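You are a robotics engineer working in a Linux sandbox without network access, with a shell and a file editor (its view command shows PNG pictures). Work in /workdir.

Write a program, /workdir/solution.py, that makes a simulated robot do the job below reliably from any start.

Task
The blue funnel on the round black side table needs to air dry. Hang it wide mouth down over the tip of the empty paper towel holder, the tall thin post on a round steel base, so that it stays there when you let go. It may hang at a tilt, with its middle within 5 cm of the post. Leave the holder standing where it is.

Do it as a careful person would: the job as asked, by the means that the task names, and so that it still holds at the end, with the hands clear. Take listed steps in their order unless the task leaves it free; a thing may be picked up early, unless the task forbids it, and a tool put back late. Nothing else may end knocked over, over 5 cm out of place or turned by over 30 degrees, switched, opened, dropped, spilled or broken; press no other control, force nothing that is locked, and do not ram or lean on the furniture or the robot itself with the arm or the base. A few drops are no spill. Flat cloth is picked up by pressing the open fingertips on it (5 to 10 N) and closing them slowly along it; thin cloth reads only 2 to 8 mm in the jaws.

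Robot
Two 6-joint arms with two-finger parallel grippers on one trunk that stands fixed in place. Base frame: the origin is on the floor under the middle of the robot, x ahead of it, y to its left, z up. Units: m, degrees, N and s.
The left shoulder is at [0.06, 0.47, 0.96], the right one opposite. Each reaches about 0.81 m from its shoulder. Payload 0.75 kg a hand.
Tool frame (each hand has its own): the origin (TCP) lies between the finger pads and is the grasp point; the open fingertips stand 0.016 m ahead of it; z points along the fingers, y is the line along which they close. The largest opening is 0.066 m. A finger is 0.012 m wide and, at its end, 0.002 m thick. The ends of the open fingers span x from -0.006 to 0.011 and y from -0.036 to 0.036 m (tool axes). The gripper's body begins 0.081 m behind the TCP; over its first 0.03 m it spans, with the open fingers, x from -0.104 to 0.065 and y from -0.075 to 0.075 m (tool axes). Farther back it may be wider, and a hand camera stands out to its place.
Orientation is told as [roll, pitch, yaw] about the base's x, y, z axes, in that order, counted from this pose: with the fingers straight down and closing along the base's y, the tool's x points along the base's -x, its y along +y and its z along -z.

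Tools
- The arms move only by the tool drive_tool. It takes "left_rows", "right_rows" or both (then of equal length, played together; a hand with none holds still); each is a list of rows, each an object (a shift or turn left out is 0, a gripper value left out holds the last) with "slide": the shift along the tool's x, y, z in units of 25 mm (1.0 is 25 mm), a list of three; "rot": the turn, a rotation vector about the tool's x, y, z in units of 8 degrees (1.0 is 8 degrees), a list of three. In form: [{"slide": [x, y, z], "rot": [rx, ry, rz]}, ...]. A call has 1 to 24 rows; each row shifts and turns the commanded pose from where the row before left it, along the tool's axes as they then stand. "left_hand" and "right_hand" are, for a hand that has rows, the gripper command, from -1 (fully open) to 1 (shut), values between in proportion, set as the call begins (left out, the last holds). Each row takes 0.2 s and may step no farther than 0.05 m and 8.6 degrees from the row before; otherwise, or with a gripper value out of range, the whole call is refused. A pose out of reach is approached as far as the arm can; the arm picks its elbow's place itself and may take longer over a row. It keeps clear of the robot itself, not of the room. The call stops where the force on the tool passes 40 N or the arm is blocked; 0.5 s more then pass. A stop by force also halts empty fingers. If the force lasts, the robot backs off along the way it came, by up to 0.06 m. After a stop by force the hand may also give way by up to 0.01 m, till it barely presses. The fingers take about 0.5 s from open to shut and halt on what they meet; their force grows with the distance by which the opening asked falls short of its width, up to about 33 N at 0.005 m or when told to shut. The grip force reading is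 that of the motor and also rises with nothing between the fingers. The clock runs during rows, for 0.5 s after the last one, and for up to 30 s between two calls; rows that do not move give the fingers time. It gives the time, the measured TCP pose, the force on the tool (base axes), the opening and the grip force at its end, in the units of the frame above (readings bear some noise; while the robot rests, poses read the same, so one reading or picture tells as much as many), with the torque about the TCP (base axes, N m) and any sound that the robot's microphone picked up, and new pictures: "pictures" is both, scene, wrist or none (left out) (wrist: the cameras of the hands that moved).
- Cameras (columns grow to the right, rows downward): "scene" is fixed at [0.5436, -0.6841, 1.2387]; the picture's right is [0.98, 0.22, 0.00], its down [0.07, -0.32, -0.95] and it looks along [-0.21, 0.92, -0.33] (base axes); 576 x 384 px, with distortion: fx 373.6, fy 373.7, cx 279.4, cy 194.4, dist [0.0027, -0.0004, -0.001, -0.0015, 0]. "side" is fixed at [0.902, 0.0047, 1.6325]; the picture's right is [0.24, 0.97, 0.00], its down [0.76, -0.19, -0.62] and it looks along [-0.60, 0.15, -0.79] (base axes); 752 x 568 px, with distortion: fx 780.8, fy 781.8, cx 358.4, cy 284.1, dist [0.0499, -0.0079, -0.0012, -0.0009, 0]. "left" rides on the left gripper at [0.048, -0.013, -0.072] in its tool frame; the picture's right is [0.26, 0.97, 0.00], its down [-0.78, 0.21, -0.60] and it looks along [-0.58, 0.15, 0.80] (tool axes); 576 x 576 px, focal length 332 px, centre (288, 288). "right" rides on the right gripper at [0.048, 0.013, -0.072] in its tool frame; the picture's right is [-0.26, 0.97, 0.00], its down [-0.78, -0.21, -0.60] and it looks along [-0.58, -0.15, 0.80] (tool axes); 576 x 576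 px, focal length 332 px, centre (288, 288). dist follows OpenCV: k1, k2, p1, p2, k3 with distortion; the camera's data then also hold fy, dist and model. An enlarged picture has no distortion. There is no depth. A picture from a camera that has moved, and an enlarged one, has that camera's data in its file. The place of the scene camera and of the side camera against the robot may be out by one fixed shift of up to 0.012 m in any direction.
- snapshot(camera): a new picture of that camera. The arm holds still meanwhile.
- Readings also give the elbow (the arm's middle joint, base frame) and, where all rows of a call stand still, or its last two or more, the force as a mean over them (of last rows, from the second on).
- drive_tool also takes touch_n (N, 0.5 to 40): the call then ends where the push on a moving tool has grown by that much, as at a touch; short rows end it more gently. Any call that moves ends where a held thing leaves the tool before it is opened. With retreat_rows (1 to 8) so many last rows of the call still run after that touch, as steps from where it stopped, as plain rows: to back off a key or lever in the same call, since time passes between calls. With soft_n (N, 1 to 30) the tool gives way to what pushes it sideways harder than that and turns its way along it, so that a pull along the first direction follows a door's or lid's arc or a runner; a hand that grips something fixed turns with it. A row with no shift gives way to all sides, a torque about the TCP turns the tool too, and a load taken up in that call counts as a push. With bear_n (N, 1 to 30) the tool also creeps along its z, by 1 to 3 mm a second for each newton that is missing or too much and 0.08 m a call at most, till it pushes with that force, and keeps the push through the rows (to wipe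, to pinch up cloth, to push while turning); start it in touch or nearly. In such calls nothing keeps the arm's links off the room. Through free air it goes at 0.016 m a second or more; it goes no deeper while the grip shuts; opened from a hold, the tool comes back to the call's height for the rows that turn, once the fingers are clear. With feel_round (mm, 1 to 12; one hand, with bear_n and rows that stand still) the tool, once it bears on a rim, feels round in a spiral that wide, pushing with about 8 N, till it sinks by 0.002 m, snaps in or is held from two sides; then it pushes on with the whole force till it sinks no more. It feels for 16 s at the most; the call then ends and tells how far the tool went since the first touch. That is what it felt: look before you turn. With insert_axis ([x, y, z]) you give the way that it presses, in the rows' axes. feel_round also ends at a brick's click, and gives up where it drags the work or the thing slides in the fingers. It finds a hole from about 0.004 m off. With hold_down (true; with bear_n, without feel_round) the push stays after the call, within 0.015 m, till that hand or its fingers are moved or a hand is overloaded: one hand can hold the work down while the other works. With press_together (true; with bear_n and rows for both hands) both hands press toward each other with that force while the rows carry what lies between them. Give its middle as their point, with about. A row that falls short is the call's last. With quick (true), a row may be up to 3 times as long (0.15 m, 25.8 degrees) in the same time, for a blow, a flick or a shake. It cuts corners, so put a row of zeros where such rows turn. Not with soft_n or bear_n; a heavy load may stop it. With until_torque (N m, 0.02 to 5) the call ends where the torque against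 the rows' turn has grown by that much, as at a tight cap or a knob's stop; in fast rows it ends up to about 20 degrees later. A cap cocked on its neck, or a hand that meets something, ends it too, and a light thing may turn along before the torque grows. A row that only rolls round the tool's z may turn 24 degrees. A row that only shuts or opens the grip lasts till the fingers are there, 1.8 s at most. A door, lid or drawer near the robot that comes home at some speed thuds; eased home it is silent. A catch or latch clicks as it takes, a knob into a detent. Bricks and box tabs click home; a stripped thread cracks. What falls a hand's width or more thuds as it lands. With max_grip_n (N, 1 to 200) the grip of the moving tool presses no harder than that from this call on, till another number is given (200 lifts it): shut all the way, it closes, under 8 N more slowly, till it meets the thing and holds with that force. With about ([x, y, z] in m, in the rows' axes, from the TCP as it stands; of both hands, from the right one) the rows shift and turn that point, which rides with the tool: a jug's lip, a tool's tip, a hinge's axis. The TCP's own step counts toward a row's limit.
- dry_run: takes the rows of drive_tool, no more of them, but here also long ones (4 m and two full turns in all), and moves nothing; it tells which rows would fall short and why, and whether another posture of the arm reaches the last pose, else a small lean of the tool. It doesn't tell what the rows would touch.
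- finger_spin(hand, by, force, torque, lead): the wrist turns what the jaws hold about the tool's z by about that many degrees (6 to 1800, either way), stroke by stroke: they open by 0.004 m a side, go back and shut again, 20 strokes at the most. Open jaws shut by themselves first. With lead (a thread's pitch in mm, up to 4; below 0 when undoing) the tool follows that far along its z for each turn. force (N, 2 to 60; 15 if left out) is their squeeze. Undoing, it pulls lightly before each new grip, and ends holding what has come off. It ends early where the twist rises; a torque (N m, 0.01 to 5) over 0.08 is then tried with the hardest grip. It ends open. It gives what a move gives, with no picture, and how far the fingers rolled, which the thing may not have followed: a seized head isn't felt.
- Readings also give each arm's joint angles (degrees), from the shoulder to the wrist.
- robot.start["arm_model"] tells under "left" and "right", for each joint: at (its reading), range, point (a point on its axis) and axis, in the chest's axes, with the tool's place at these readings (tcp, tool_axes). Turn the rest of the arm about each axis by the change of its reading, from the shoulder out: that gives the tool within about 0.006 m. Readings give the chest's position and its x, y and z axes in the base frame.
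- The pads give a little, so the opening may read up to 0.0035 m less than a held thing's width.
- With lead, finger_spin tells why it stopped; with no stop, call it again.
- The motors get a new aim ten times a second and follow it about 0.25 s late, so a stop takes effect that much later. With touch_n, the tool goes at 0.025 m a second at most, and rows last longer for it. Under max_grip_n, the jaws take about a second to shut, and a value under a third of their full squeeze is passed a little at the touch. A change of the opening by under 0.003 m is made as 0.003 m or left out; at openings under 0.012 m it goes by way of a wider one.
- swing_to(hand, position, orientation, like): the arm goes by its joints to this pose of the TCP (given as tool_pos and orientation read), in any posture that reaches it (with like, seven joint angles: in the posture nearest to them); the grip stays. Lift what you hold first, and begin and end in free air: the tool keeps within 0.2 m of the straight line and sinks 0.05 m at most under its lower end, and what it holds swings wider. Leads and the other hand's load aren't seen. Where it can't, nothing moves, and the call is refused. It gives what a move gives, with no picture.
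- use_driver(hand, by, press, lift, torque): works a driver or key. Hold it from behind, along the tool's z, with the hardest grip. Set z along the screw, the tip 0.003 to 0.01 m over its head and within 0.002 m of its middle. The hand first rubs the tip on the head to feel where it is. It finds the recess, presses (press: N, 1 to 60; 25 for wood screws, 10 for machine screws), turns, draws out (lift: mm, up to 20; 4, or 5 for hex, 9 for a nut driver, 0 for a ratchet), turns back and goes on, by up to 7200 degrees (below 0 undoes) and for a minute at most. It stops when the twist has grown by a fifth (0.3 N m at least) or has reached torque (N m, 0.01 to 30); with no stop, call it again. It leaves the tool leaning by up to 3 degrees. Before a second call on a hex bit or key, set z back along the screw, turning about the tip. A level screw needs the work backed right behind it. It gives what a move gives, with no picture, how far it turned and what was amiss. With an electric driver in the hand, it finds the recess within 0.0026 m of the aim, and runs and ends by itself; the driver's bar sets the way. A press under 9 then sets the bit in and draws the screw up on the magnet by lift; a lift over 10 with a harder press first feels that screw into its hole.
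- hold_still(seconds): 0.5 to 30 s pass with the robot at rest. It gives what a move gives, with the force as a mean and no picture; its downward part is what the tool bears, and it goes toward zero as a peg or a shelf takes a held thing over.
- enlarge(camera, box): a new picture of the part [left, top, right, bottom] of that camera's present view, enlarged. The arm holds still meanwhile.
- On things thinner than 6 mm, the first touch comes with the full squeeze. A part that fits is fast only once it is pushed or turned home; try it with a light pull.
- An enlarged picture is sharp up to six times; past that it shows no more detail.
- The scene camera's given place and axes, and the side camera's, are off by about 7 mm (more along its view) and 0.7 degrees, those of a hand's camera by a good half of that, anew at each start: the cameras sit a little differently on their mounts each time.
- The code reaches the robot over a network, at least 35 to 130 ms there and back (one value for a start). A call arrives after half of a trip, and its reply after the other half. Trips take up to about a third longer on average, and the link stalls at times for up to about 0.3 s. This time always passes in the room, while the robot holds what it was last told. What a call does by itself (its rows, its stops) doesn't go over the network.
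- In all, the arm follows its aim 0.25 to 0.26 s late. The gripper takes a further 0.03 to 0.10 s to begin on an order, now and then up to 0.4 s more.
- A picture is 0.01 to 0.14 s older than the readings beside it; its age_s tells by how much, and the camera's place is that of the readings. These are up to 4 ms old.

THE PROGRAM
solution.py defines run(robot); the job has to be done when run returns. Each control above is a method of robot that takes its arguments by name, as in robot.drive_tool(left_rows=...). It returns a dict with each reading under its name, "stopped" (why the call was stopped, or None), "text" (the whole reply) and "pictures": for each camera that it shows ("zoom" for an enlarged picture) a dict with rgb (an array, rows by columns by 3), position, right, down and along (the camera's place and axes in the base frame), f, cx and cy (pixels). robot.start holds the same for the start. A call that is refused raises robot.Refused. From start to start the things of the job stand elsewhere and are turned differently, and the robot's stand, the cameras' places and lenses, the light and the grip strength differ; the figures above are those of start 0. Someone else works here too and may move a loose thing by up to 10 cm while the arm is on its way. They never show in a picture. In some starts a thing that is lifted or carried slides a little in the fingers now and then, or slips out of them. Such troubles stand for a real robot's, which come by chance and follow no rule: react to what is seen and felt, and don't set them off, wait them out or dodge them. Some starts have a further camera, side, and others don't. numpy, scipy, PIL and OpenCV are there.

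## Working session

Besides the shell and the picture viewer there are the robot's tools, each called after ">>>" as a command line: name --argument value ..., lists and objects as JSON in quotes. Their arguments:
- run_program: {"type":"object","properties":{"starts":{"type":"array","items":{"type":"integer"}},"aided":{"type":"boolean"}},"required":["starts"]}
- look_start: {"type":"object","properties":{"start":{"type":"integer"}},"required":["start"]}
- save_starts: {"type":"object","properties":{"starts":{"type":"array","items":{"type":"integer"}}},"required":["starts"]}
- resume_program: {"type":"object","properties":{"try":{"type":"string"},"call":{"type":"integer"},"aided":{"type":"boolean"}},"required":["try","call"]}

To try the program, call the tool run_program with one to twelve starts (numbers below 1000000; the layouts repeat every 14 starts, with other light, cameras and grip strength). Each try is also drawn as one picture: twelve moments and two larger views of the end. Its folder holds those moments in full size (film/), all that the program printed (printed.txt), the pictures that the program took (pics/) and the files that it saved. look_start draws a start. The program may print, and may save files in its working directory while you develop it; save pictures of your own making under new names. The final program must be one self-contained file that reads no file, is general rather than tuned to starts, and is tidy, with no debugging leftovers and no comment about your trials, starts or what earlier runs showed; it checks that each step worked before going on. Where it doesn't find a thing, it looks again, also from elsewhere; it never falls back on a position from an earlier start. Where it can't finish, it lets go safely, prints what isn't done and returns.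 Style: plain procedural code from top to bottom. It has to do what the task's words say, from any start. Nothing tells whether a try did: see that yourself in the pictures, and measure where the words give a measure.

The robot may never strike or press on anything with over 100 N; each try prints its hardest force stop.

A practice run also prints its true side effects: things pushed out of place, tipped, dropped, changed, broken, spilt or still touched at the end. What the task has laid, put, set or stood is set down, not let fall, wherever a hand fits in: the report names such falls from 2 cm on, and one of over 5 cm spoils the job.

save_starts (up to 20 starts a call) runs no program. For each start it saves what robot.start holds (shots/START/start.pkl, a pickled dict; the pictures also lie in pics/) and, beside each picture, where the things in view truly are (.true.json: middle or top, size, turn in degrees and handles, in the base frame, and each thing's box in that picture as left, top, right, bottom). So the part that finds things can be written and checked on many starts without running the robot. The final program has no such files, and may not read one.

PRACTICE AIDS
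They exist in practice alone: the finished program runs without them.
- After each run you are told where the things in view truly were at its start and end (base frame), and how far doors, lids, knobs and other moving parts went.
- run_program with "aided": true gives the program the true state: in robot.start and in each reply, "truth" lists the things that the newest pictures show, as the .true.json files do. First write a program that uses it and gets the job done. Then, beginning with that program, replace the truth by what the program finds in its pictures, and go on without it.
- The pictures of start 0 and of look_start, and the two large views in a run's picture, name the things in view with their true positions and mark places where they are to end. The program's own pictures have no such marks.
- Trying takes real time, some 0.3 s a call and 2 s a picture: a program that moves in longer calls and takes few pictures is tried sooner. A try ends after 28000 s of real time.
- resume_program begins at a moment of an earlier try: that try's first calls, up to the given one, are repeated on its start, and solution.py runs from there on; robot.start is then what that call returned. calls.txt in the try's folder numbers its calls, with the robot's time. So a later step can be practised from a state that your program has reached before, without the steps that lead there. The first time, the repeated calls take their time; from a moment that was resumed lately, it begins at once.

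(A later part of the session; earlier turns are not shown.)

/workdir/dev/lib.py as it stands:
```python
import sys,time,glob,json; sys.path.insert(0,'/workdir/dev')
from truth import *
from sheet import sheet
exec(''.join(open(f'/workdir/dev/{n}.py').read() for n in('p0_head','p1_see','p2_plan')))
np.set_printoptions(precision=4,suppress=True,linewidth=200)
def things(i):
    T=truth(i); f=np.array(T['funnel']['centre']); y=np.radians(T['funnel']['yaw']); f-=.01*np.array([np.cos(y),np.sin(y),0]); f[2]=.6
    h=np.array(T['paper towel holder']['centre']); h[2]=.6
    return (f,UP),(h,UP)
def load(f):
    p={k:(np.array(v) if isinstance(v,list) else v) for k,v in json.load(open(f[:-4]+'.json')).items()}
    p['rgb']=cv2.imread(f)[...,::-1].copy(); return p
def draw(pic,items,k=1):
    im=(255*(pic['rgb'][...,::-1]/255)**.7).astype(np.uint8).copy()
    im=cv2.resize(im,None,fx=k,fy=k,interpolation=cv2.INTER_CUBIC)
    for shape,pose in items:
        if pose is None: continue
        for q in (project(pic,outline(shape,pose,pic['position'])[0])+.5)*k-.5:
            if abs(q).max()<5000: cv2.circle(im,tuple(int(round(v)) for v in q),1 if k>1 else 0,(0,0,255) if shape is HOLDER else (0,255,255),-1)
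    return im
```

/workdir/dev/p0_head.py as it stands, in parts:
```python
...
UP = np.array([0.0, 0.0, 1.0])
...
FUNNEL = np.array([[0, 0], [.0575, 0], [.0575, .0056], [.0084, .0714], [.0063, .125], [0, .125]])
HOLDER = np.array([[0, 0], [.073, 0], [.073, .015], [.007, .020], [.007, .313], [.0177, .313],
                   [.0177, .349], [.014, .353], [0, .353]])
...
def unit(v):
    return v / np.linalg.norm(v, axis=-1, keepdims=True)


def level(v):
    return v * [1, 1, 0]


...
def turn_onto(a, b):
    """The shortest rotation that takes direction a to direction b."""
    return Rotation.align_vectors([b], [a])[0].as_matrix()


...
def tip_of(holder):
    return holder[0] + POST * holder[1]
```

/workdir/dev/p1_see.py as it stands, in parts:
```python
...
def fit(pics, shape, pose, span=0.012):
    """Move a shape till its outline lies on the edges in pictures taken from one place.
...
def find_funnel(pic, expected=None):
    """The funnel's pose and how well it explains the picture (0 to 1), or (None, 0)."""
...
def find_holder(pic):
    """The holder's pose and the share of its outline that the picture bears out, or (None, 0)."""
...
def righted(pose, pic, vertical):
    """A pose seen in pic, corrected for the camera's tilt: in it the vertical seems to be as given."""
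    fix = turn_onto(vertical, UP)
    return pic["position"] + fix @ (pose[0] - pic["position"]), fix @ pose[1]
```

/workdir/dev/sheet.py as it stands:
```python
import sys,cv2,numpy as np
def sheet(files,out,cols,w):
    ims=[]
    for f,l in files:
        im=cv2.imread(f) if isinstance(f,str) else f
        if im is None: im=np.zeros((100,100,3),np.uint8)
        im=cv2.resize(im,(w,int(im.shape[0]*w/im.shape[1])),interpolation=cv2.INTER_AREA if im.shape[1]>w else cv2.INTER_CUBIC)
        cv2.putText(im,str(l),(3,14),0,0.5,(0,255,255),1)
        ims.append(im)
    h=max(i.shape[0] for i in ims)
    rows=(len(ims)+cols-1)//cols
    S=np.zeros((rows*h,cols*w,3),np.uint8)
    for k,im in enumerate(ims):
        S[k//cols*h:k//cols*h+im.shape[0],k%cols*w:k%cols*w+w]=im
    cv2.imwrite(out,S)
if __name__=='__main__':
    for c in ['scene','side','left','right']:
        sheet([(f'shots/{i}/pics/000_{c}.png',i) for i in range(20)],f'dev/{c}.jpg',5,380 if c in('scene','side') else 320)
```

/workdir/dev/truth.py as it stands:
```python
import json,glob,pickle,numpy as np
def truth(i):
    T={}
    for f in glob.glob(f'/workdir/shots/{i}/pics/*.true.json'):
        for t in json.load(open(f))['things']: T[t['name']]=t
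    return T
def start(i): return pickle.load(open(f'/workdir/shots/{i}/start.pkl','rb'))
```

View /workdir/dev/a.jpg

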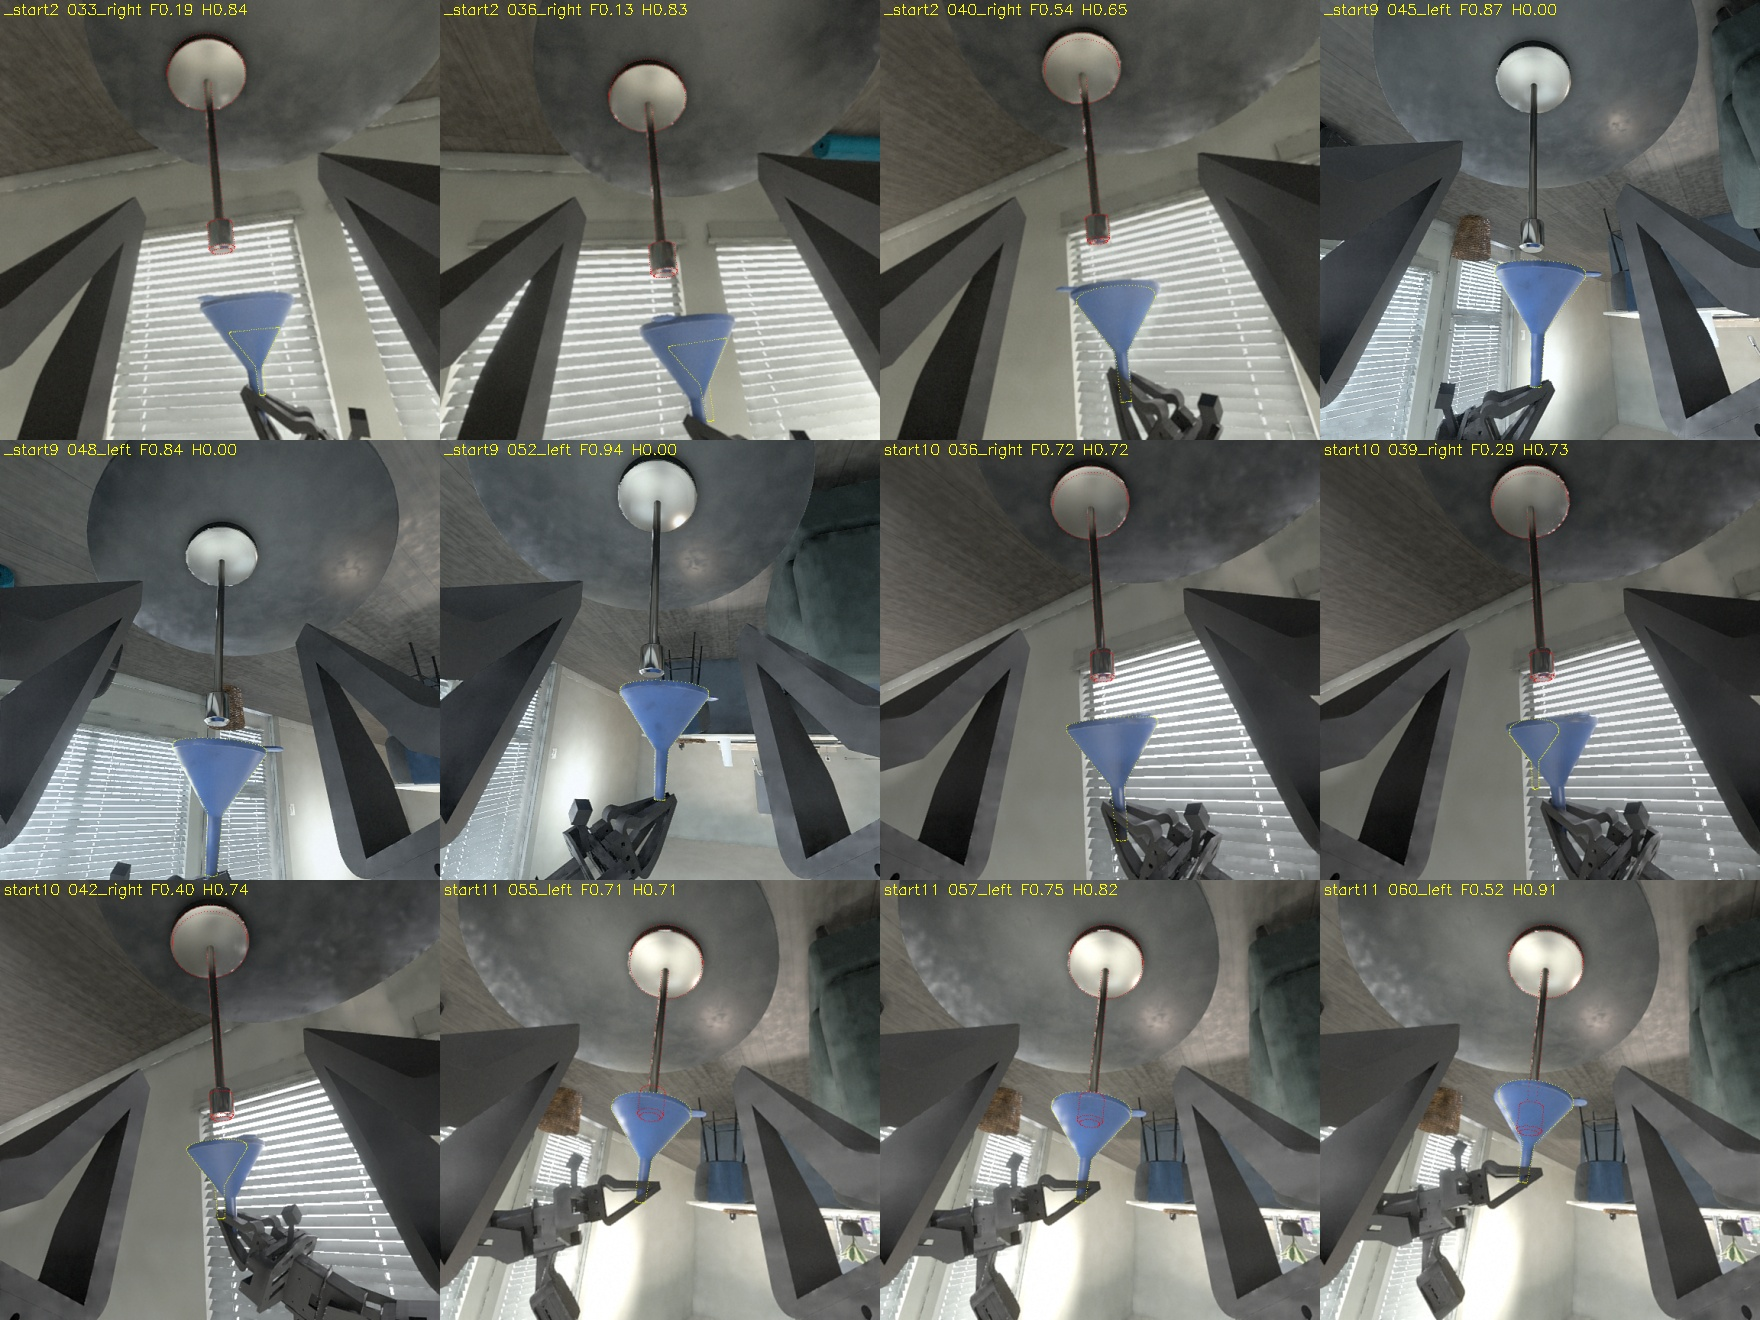

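```bash
cd /workdir/dev; cat > ds.py <<'E'
from lib import *
import os,re
def dataset(pat):
    out=[]
    for d in sorted(sum((glob.glob(f'/workdir/runs/{p}_*') for p in pat.split(',')),[])):
        if not os.path.exists(d+'/log.txt'): continue
        fs=[f for f in sorted(glob.glob(d+'/pics/*.png')) if 'scene' not in f and 'side' not in f]
        groups=[]
        for f in fs:
            if 'zoom' in f: groups[-1].append(f)
            else: groups.append([f])
        groups=[g for g in groups if len(g)>1]
        W=[l for l in open(d+'/log.txt') if l.startswith('WATCH')]
        if len(W)!=len(groups): print('skip',d,len(W),len(groups)); continue
        for g,l in zip(groups,W):
            m=re.search(r'true \[(.*?)\]',l)
            out.append((os.path.basename(d),g,np.array(m.group(1).split(),float)/1000 if m else None))
    return out
E
cat > t_hold.py <<'E'
from ds import *
ims=[]
for name,g,tr in dataset('008'):
    if len(g)<3: continue
    P=[load(f) for f in g]
    H,s0=find_holder(P[0]); F,sf=find_funnel(P[0])
    if H is None: print(name,'none'); continue
    H,s=fit(P,HOLDER,H,.003); F,sf=fit(P[:2],FUNNEL,F,.004)
    rel=turn_onto(H[1],UP)@(F[0]+.0625*F[1]-tip_of(H)); v=unit(level(H[0]-P[0]['position']))
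    e=(rel-tr)*1000
    print(name,f'{s0:.2f} {s:.2f} {sf:.2f} along {e@v:.1f} side {e@np.cross(UP,v):.1f} z {e[2]:.1f} basez {righted(H,P[0],H[1])[0][2]:.3f}')
    if abs(e@v)>4 and len(ims)<12:
        for p in P[1:]: ims.append((draw(p,[(FUNNEL,F),(HOLDER,H)]),f'{name} {e@v:.0f}'))
sheet(ims,'/workdir/dev/a.jpg',4,440)
E
python3 t_hold.py
```

```text
008_start1 0.92 0.87 0.89 along 0.7 side -0.5 z -0.0 basez 0.604
008_start1 0.93 0.90 0.82 along 0.3 side -0.0 z -0.3 basez 0.604
008_start10 0.72 0.62 0.71 along -37.7 side 2.5 z 7.6 basez 0.608
008_start11 0.73 0.62 0.74 along -42.5 side -5.9 z 3.3 basez 0.617
008_start11 0.91 0.91 0.71 along 1.4 side 1.9 z -0.2 basez 0.596
008_start11 0.90 0.89 0.70 along 2.6 side -0.2 z -0.1 basez 0.596
008_start12 0.94 0.93 0.55 along 0.3 side -1.5 z -0.1 basez 0.594
008_start12 0.89 0.92 0.62 along 2.2 side -1.5 z -0.8 basez 0.594
008_start3 0.95 0.90 0.76 along 1.7 side -0.1 z -0.3 basez 0.597
008_start3 0.96 0.91 0.67 along 2.7 side -0.1 z -0.5 basez 0.597
008_start4 0.87 0.83 0.87 along 0.2 side -0.6 z 1.9 basez 0.603
008_start4 0.89 0.87 0.85 along 2.6 side -0.4 z -0.6 basez 0.602
008_start4 0.90 0.86 0.85 along 1.9 side 0.0 z -0.2 basez 0.602
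008_start5 0.73 0.60 0.84 along -46.6 side 3.8 z 14.5 basez 0.614
008_start5 0.83 0.80 0.84 along 1.5 side 1.6 z -0.6 basez 0.601
008_start5 0.88 0.83 0.83 along 1.0 side 0.1 z -0.3 basez 0.600
008_start6 0.83 0.85 0.68 along 0.9 side -1.2 z 1.5 basez 0.602
008_start6 0.84 0.86 0.63 along 0.9 side -0.5 z -0.2 basez 0.602
008_start7 0.88 0.88 0.90 along 3.3 side 0.2 z -0.1 basez 0.601
008_start7 0.92 0.88 0.88 along 1.9 side -0.1 z 0.9 basez 0.601
008_start8 0.93 0.87 0.76 along 0.0 side 0.2 z 0.3 basez 0.601
008_start8 0.90 0.86 0.76 along 2.0 side 1.1 z 0.2 basez 0.601
008_start8 0.89 0.86 0.76 along 1.7 side -0.1 z -0.0 basez 0.600
```

View /workdir/dev/a.jpg

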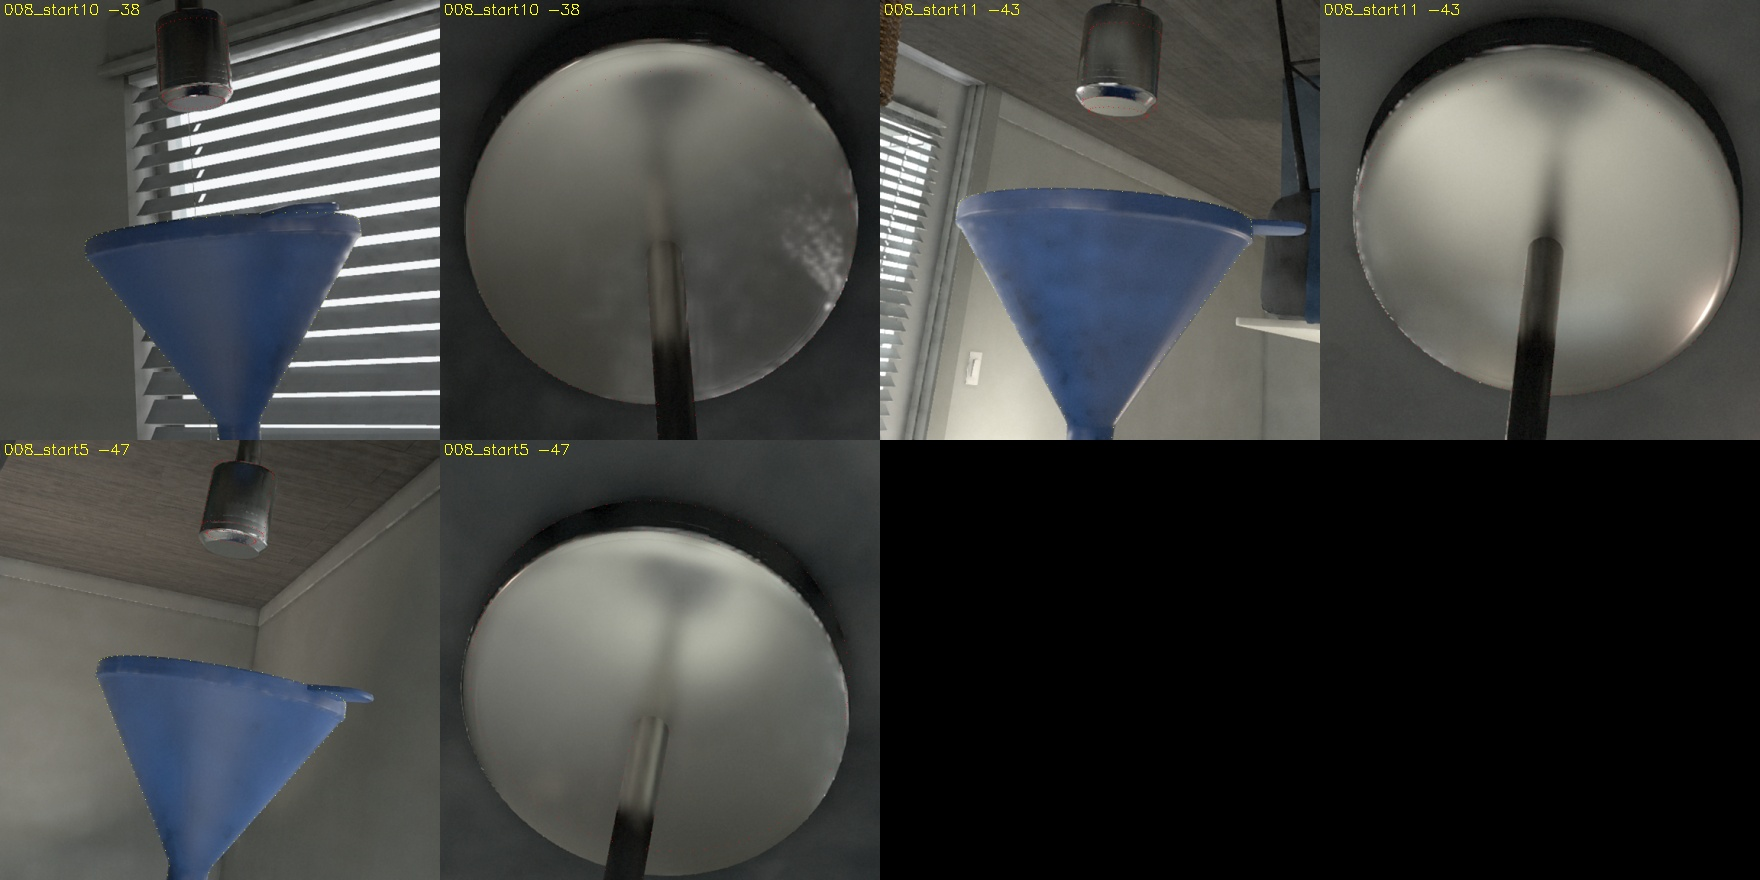

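```bash
cd /workdir && ls && ls dev && cat dev/p0_head.py dev/p1_see.py
```

```text
build.sh
dev
pics
runs
shots
solution.py
start0
a.jpg
ds.py
geo0.py
geo1.py
geo2.py
last.py
left.jpg
lib.py
p0_head.py
p1_see.py
p2_plan.py
p3_move.py
p4_job.py
p9_debug.py
right.jpg
scene.jpg
sheet.py
side.jpg
t_hold.py
t_plan.py
t_see.py
truth.py
view.py
"""Hang the blue funnel, wide mouth down, over the tip of the paper towel holder.

One hand takes the funnel by its spout, guided by its own camera. The camera of
the other hand watches funnel and post together and guides the funnel on.
Places are in the base frame, in metres. A pose of a hand is (point, axes); a
pose of a thing is (middle of its foot, unit vector along its axis).
"""
import cv2
import numpy as np
from scipy.spatial.transform import Rotation

UP = np.array([0.0, 0.0, 1.0])
HANDS = ("left", "right")
OTHER = {"left": "right", "right": "left"}
SIDE = {"left": 1.0, "right": -1.0}

# The things, as (radius, height) along their profiles.
FUNNEL = np.array([[0, 0], [.0575, 0], [.0575, .0056], [.0084, .0714], [.0063, .125], [0, .125]])
HOLDER = np.array([[0, 0], [.073, 0], [.073, .015], [.007, .020], [.007, .313], [.0177, .313],
                   [.0177, .349], [.014, .353], [0, .353]])
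POST = HOLDER[-1, 1]
GRIP = 0.100        # height of the grip on the spout above the funnel's mouth
SEAT = 0.060        # depth to which the post's tip enters a hanging funnel
BLUE = 0.25         # blueness from which a pixel may be the funnel's

# The robot: links, joint ranges, the plank it stands on, and balls (x, y, z, radius) round a hand.
SHOULDER = {hand: np.array([0.06, 0.47 * SIDE[hand], 0.96]) for hand in HANDS}
UPPER_ARM, FOREARM, HAND_LENGTH = 0.306, 0.300, 0.200
CRANK = np.radians(11.3)
PLANK = np.array([[-0.3, -0.62, 0.77], [0.17, 0.62, 0.83]])
CAMERA = np.array([0.048, 0.0, -0.072])
HAND_BALLS = np.array([[.002, .03, .006, .010], [.002, -.03, .006, .010],
                       [0, .04, -.05, .022], [0, -.04, -.05, .022], [.048, 0, -.08, .022],
                       [.03, .05, -.105, .032], [.03, -.05, -.105, .032], [-.02, .05, -.105, .032],
                       [-.02, -.05, -.105, .032], [-.08, 0, -.10, .03], [-.05, 0, -.135, .04],
                       [0, 0, -.15, .045]])


class Trouble(Exception):
    """A step did not work out."""


def unit(v):
    return v / np.linalg.norm(v, axis=-1, keepdims=True)


def level(v):
    return v * [1, 1, 0]


def angle(a, b):
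    return np.degrees(np.arccos(np.clip(unit(a) @ unit(b), -1, 1)))


def turn(vector):
    return Rotation.from_rotvec(vector).as_matrix()


def turn_onto(a, b):
    """The shortest rotation that takes direction a to direction b."""
    return Rotation.align_vectors([b], [a])[0].as_matrix()


def across(axis, hint):
    """The unit vector square to axis that lies nearest to hint."""
    return unit(hint - (hint @ axis) * axis + 1e-7 * np.cross(axis, [0.3, 0.8, 0.5]))


def tip_of(holder):
    return holder[0] + POST * holder[1]


# ---------------------------------------------------------------- seeing

def project(pic, points):
    d = points - pic["position"]
    depth = np.maximum(d @ pic["along"], 1e-3)
    return np.stack([d @ pic["right"], d @ pic["down"]], -1) / depth[..., None] * pic["f"] + centre_of(pic)


def centre_of(pic):
    return np.array([pic["cx"], pic["cy"]]) - 0.5


def rays(pic, pixels):
    xy = (pixels - centre_of(pic)) / pic["f"]
    return unit(pic["along"] + xy[..., :1] * pic["right"] + xy[..., 1:] * pic["down"])


def inside(pic, pixels, margin=0):
    size = np.array(pic["rgb"].shape[1::-1])
    return ((pixels >= margin) & (pixels <= size - 1 - margin)).all(-1)


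def layers(pic):
    """Each pixel's excess of blue and its grey value, both plain and freed of the light's strength."""
    if "layers" not in pic:
        rgb = cv2.GaussianBlur(pic["rgb"].astype(np.float32), (0, 0), 0.7 if pic["f"] < 800 else 1.1)
        excess, grey = rgb[..., 2] - rgb[..., :2].max(-1), rgb.mean(-1)
        pic["layers"] = {"excess": excess, "blue": excess / (rgb[..., 2] + 25),
                         "grey": grey, "light": np.log(grey + 20)}
    return pic["layers"]


def sample(layer, pixels):
    pixels = pixels.astype(np.float32)
    return cv2.remap(layer, pixels[..., 0], pixels[..., 1], cv2.INTER_LINEAR, borderMode=cv2.BORDER_REPLICATE)


def outline(shape, pose, eye):
    """Points on the edges of a turned shape as seen from eye, and their normals square to the view.

    The funnel is known by its colour, so only its outer contour counts; the holder's creases do, too.
    """
    foot, axis = pose
    x = across(axis, eye - foot)
    frame = np.array([x, np.cross(axis, x), axis])
    eye = frame @ (eye - foot)
    steps = np.diff(shape, axis=0)
    faces = unit(steps[:, ::-1] * [1, -1])
    points, tangents, normals = [], [], []

    def placed(a, flat):
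        return np.stack([flat[..., 0] * np.cos(a), flat[..., 0] * np.sin(a), flat[..., 1] + 0 * a], -1)

    for j in range(1, len(steps)):
        (r, h), (nr, nh) = shape[j], faces[j]
        if faces[j - 1] @ steps[j] < 0:
            a = np.linspace(0, 2 * np.pi, int(24 + 900 * r), endpoint=False)
            below, above = (n[0] * (eye[0] * np.cos(a) - r) + n[1] * (eye[2] - h) > 0 for n in faces[j - 1:j + 1])
            a = a[below != above if shape is FUNNEL else below | above]
            points.append(placed(a, shape[j]))
            tangents.append(placed(a + np.pi / 2, np.array([1.0, 0])))
            normals.append(placed(a, faces[j - 1] + faces[j]))
        cosine = (r - nh / nr * (eye[2] - h)) / eye[0] if nr > 0.2 else 2
        if abs(cosine) < 1:
            count = int(np.clip(np.linalg.norm(steps[j]) / 0.003, 2, 40))
            a = np.repeat([np.arccos(cosine), -np.arccos(cosine)], count)
            along = np.tile((np.arange(count) + 0.5) / count, 2)
            points.append(placed(a, shape[j] + along[:, None] * steps[j]))
            tangents.append(placed(a, steps[j]))
            normals.append(placed(a, faces[j]))
    points, tangents, normals = np.vstack(points), np.vstack(tangents), np.vstack(normals)
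    view = unit(eye - points)
    reach = np.arange(-0.12, 0.12, 0.006) if shape is FUNNEL else np.arange(0.005, 0.2, 0.007)
    line = points[:, None] + reach[:, None] * view[:, None]
    radius = np.interp(line[..., 2], shape[1:-1, 1], shape[1:-1, 0], left=0, right=0)
    free = (np.hypot(line[..., 0], line[..., 1]) > radius - 0.0004).all(1)
    square = unit(np.cross(view, tangents))
    square *= np.sign((square * normals).sum(1))[:, None]
    return foot + points[free] @ frame, square[free] @ frame


def edges(pic, shape, pose, span):
    """Search the picture across the outline, span metres each way, for the nearest clear edge.

    Gives the outline points in view, their normals, the way to the edge and the size of a pixel
    there (both in metres), and how clear the edge is (0 to 1).
    """
    points, normals = outline(shape, pose, pic["position"])
    pixels = project(pic, points)
    layer = layers(pic)
    keep = inside(pic, pixels, 3)
    if shape is HOLDER:
        keep &= sample(layer["blue"], pixels[None])[0] < BLUE
    points, normals, pixels = points[keep], normals[keep], pixels[keep]
    if len(points) < 5:
        return points, normals, np.zeros(len(points)), np.ones(len(points)), np.zeros(len(points))
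    way = unit(np.stack([normals @ pic["right"], normals @ pic["down"]], -1))
    grain = 1e-4 / ((project(pic, points + 1e-4 * normals) - pixels) * way).sum(1)
    width = max(span / np.median(grain), 2.5)
    step = 0.7
    offsets = step * np.arange(-3 - int(width / step), 4 + int(width / step))
    spots = pixels[:, None] + offsets[:, None] * way[:, None]
    if shape is FUNNEL:
        rise = np.gradient(np.clip(sample(layer["blue"], spots), 0.08, 0.42), step, axis=1)
        slope, plain = np.maximum(-rise, 0) / 0.025, sample(layer["excess"], spots)
    else:
        rise = np.gradient(sample(layer["light"], spots), step, axis=1)
        slope, plain = abs(rise) / 0.035, sample(layer["grey"], spots)
    peaks = (slope >= np.roll(slope, 1, 1)) & (slope > np.roll(slope, -1, 1)) & inside(pic, spots)
    worth = (peaks * np.tanh(slope / 2) * np.exp(-(offsets / width) ** 2))[:, 3:-3]
    row, best = np.arange(len(points))[:, None], worth.argmax(1)[:, None] + 3
    # The edge lies at the middle of the change in the plain values round the steepest spot.
    around = best + np.arange(-3, 4)
    change = np.maximum(np.gradient(plain, axis=1)[row, around] * np.sign(rise[row, best]), 1e-6) ** 2
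    way_to_edge = (change * offsets[around]).sum(1) / change.sum(1) * grain
    return points, normals, way_to_edge, grain, np.clip(slope[row, best][:, 0] - 0.4, 0, 1) * (worth.max(1) > 0)


def fit(pics, shape, pose, span=0.012):
    """Move a shape till its outline lies on the edges in pictures taken from one place.

    Gives its pose and the share of the outline in view that has found an edge.
    """
    foot, axis = pose
    for span in np.r_[np.geomspace(span, 0.002, 7), 0.002, 0.0015, 0.0015]:
        points, normals, gap, grain, clear = map(np.concatenate, zip(*(
            edges(pic, shape, (foot, axis), span) for pic in pics)))
        if (clear > 0.3).sum() < 20:
            return pose, 0.0
        slopes = np.c_[normals, np.cross(points - foot, normals)]
        noise = np.maximum(0.6 * grain, span / 8)
        damping = np.diag(1 / np.array([0.03, 0.03, 0.03, 0.03, 0.03, 0.03]) ** 2)
        move = np.zeros(6)
        for slack in (4, 2, 1, 1):
            weight = clear / noise ** 2 / (1 + ((gap - slopes @ move) / (2 * slack * noise)) ** 2) ** 2
            move = np.linalg.solve(slopes.T * weight @ slopes + damping, slopes.T * weight @ gap)
        foot, axis = foot + move[:3], turn(move[3:]) @ axis
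    close = abs(gap - slopes @ move) < np.maximum(1.2 * grain, 0.0007)
    return (foot, axis), float((clear * close).mean())


def rings(shape, pose):
    u = across(pose[1], np.array([1.0, 0, 0]))
    a = np.linspace(0, 2 * np.pi, 32, endpoint=False)[:, None]
    circle = np.cos(a) * u + np.sin(a) * np.cross(pose[1], u)
    return np.array([pose[0] + h * pose[1] + r * circle for r, h in shape[1:-1]])


def funnel_mask(pic, pose):
    mask = np.zeros(pic["rgb"].shape[:2], np.uint8)
    pixels = np.clip(project(pic, rings(FUNNEL, pose)), -3000, 3000).round().astype(np.int32)
    for lower, upper in zip(pixels, pixels[1:]):
        cv2.fillConvexPoly(mask, cv2.convexHull(np.vstack([lower, upper])), 1)
    return mask


def blue_blobs(pic):
    mask = cv2.morphologyEx((layers(pic)["blue"] > BLUE).astype(np.uint8), cv2.MORPH_OPEN, np.ones((2, 2)))
    mask = cv2.morphologyEx(mask, cv2.MORPH_CLOSE, np.ones((5, 5)))
    _, labels, stats, _ = cv2.connectedComponentsWithStats(mask)
    order = 1 + np.argsort(-stats[1:, cv2.CC_STAT_AREA])[:3]
    return [(labels == i).astype(np.uint8) for i in order if stats[i, cv2.CC_STAT_AREA] > 300]


def funnel_on_blob(pic, blob, axis):
    """The pose at which a funnel with this axis covers as much of the picture as blob, in the same place."""
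    def measure(mask):
        m = cv2.moments(mask, True)
        return m["m00"], np.array([m["m10"], m["m01"]]) / max(m["m00"], 1)

    area, middle = measure(blob)
    aim, distance = middle, 0.055 * pic["f"] / np.sqrt(area / np.pi)
    for _ in range(6):
        pose = pic["position"] + distance * rays(pic, aim) - 0.03 * axis, axis
        drawn_area, drawn_middle = measure(funnel_mask(pic, pose))
        if drawn_area == 0:
            break
        aim, distance = aim + middle - drawn_middle, max(distance * np.sqrt(drawn_area / area), 0.09)
    return pose


def find_funnel(pic, expected=None):
    """The funnel's pose and how well it explains the picture (0 to 1), or (None, 0)."""
    best = None, 0.0

    def better(guess, blobs):
        pose, support = fit([pic], FUNNEL, guess)
        mask = funnel_mask(pic, pose)
        covered = max((np.sum(mask & blob) / np.sum(blob) for blob in blobs), default=0)
        score = support * min(covered / 0.9, 1) ** 2 * (0.4 < pose[0][2] < 1.4)
        return (pose, score) if score > best[1] + 0.03 else best

    blobs = blue_blobs(pic)
    if expected is not None:
        best = better(expected, blobs)
    headings = [spin_z(a)[:, 0] for a in np.arange(12) * np.pi / 6]
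    axes = [UP if expected is None else expected[1], UP]
    axes += [unit(h - 0.43 * UP) for h in headings] + [unit(h + 1.5 * UP) for h in headings[::2]]
    for axis in axes:
        for blob in blobs:
            if best[1] < 0.72:
                guess = funnel_on_blob(pic, blob, axis)
                if 0.3 < guess[0][2] < 1.4:
                    best = better(guess, [blob])
    return best


def bright_discs(pic):
    """Places where a level, bright disc of the size of the holder's base may lie."""
    light, steel = layers(pic)["light"], layers(pic)["blue"] < 0.6 * BLUE
    found = []
    for threshold in np.log(np.geomspace(45, 250, 16)):
        mask = ((light > threshold) & steel).astype(np.uint8)
        for contour in cv2.findContours(mask, cv2.RETR_LIST, cv2.CHAIN_APPROX_NONE)[0]:
            area = cv2.contourArea(contour)
            if not 400 < area < 40000 or area < 0.7 * cv2.contourArea(cv2.convexHull(contour)):
                continue
            sight = rays(pic, contour[:, 0].astype(float))
            within = (0.7 * contour[:, 0] + 0.3 * contour[:, 0].mean(0)).astype(int)
            if sight[:, 2].max() > -0.25 or mask[within[:, 1], within[:, 0]].mean() < 0.7:
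                continue
            flat = sight[:, :2] / -sight[:, 2:]
            on = np.ones(len(flat), bool)
            for share in (85, 70, 60, 60):
                a, b, c = np.linalg.lstsq(np.c_[2 * flat[on], np.ones(on.sum())], (flat[on] ** 2).sum(1))[0]
                radius = np.sqrt(c + a * a + b * b)
                miss = abs(np.hypot(flat[:, 0] - a, flat[:, 1] - b) / radius - 1)
                on = miss <= np.percentile(miss, share)
            foot = pic["position"] + np.array([a, b, -1]) * HOLDER[2, 0] / radius - HOLDER[2, 1] * UP
            if miss[on].max() < 0.05 and 0.35 < foot[2] < 0.85:
                found.append((miss[on].max(), foot))
    feet = []
    for _, foot in sorted(found, key=lambda item: item[0]):
        if all(np.linalg.norm(foot - other) > 0.04 for other in feet):
            feet.append(foot)
    return feet[:4]


def lean_to_edges(pic, foot):
    """The axis, near the camera's reckoning of the vertical, along which post and knob show best."""
    points, normals = outline(HOLDER, (foot, UP), pic["position"])
    height = points[:, 2] - foot[2]
    points, normals, height = points[height > 0.03], normals[height > 0.03], height[height > 0.03]
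    ahead = unit(level(foot - pic["position"]))
    leans = np.array([a * ahead + b * np.cross(UP, ahead)
                      for a in np.arange(-0.16, 0.161, 0.016) for b in np.arange(-0.16, 0.161, 0.006)])
    moved = points + height[:, None] * (unit(leans + UP) - UP)[:, None]
    light = layers(pic)["light"]
    step = 0.0025 * normals
    contrast = abs(sample(light, project(pic, moved + step)) - sample(light, project(pic, moved - step)))
    score = (np.tanh(contrast / 0.25) * inside(pic, project(pic, moved))).mean(1)
    return unit(leans[score.argmax()] + UP)


def find_holder(pic):
    """The holder's pose and the share of its outline that the picture bears out, or (None, 0)."""
    best = None, 0.0
    for foot in bright_discs(pic):
        pose, support = fit([pic], HOLDER, (foot, lean_to_edges(pic, foot)), 0.006)
        if support > best[1] and angle(pose[1], UP) < 11 and inside(pic, project(pic, tip_of(pose)), 8):
            best = pose, support
    return best


def righted(pose, pic, vertical):
    """A pose seen in pic, corrected for the camera's tilt: in it the vertical seems to be as given."""
    fix = turn_onto(vertical, UP)
    return pic["position"] + fix @ (pose[0] - pic["position"]), fix @ pose[1]
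```

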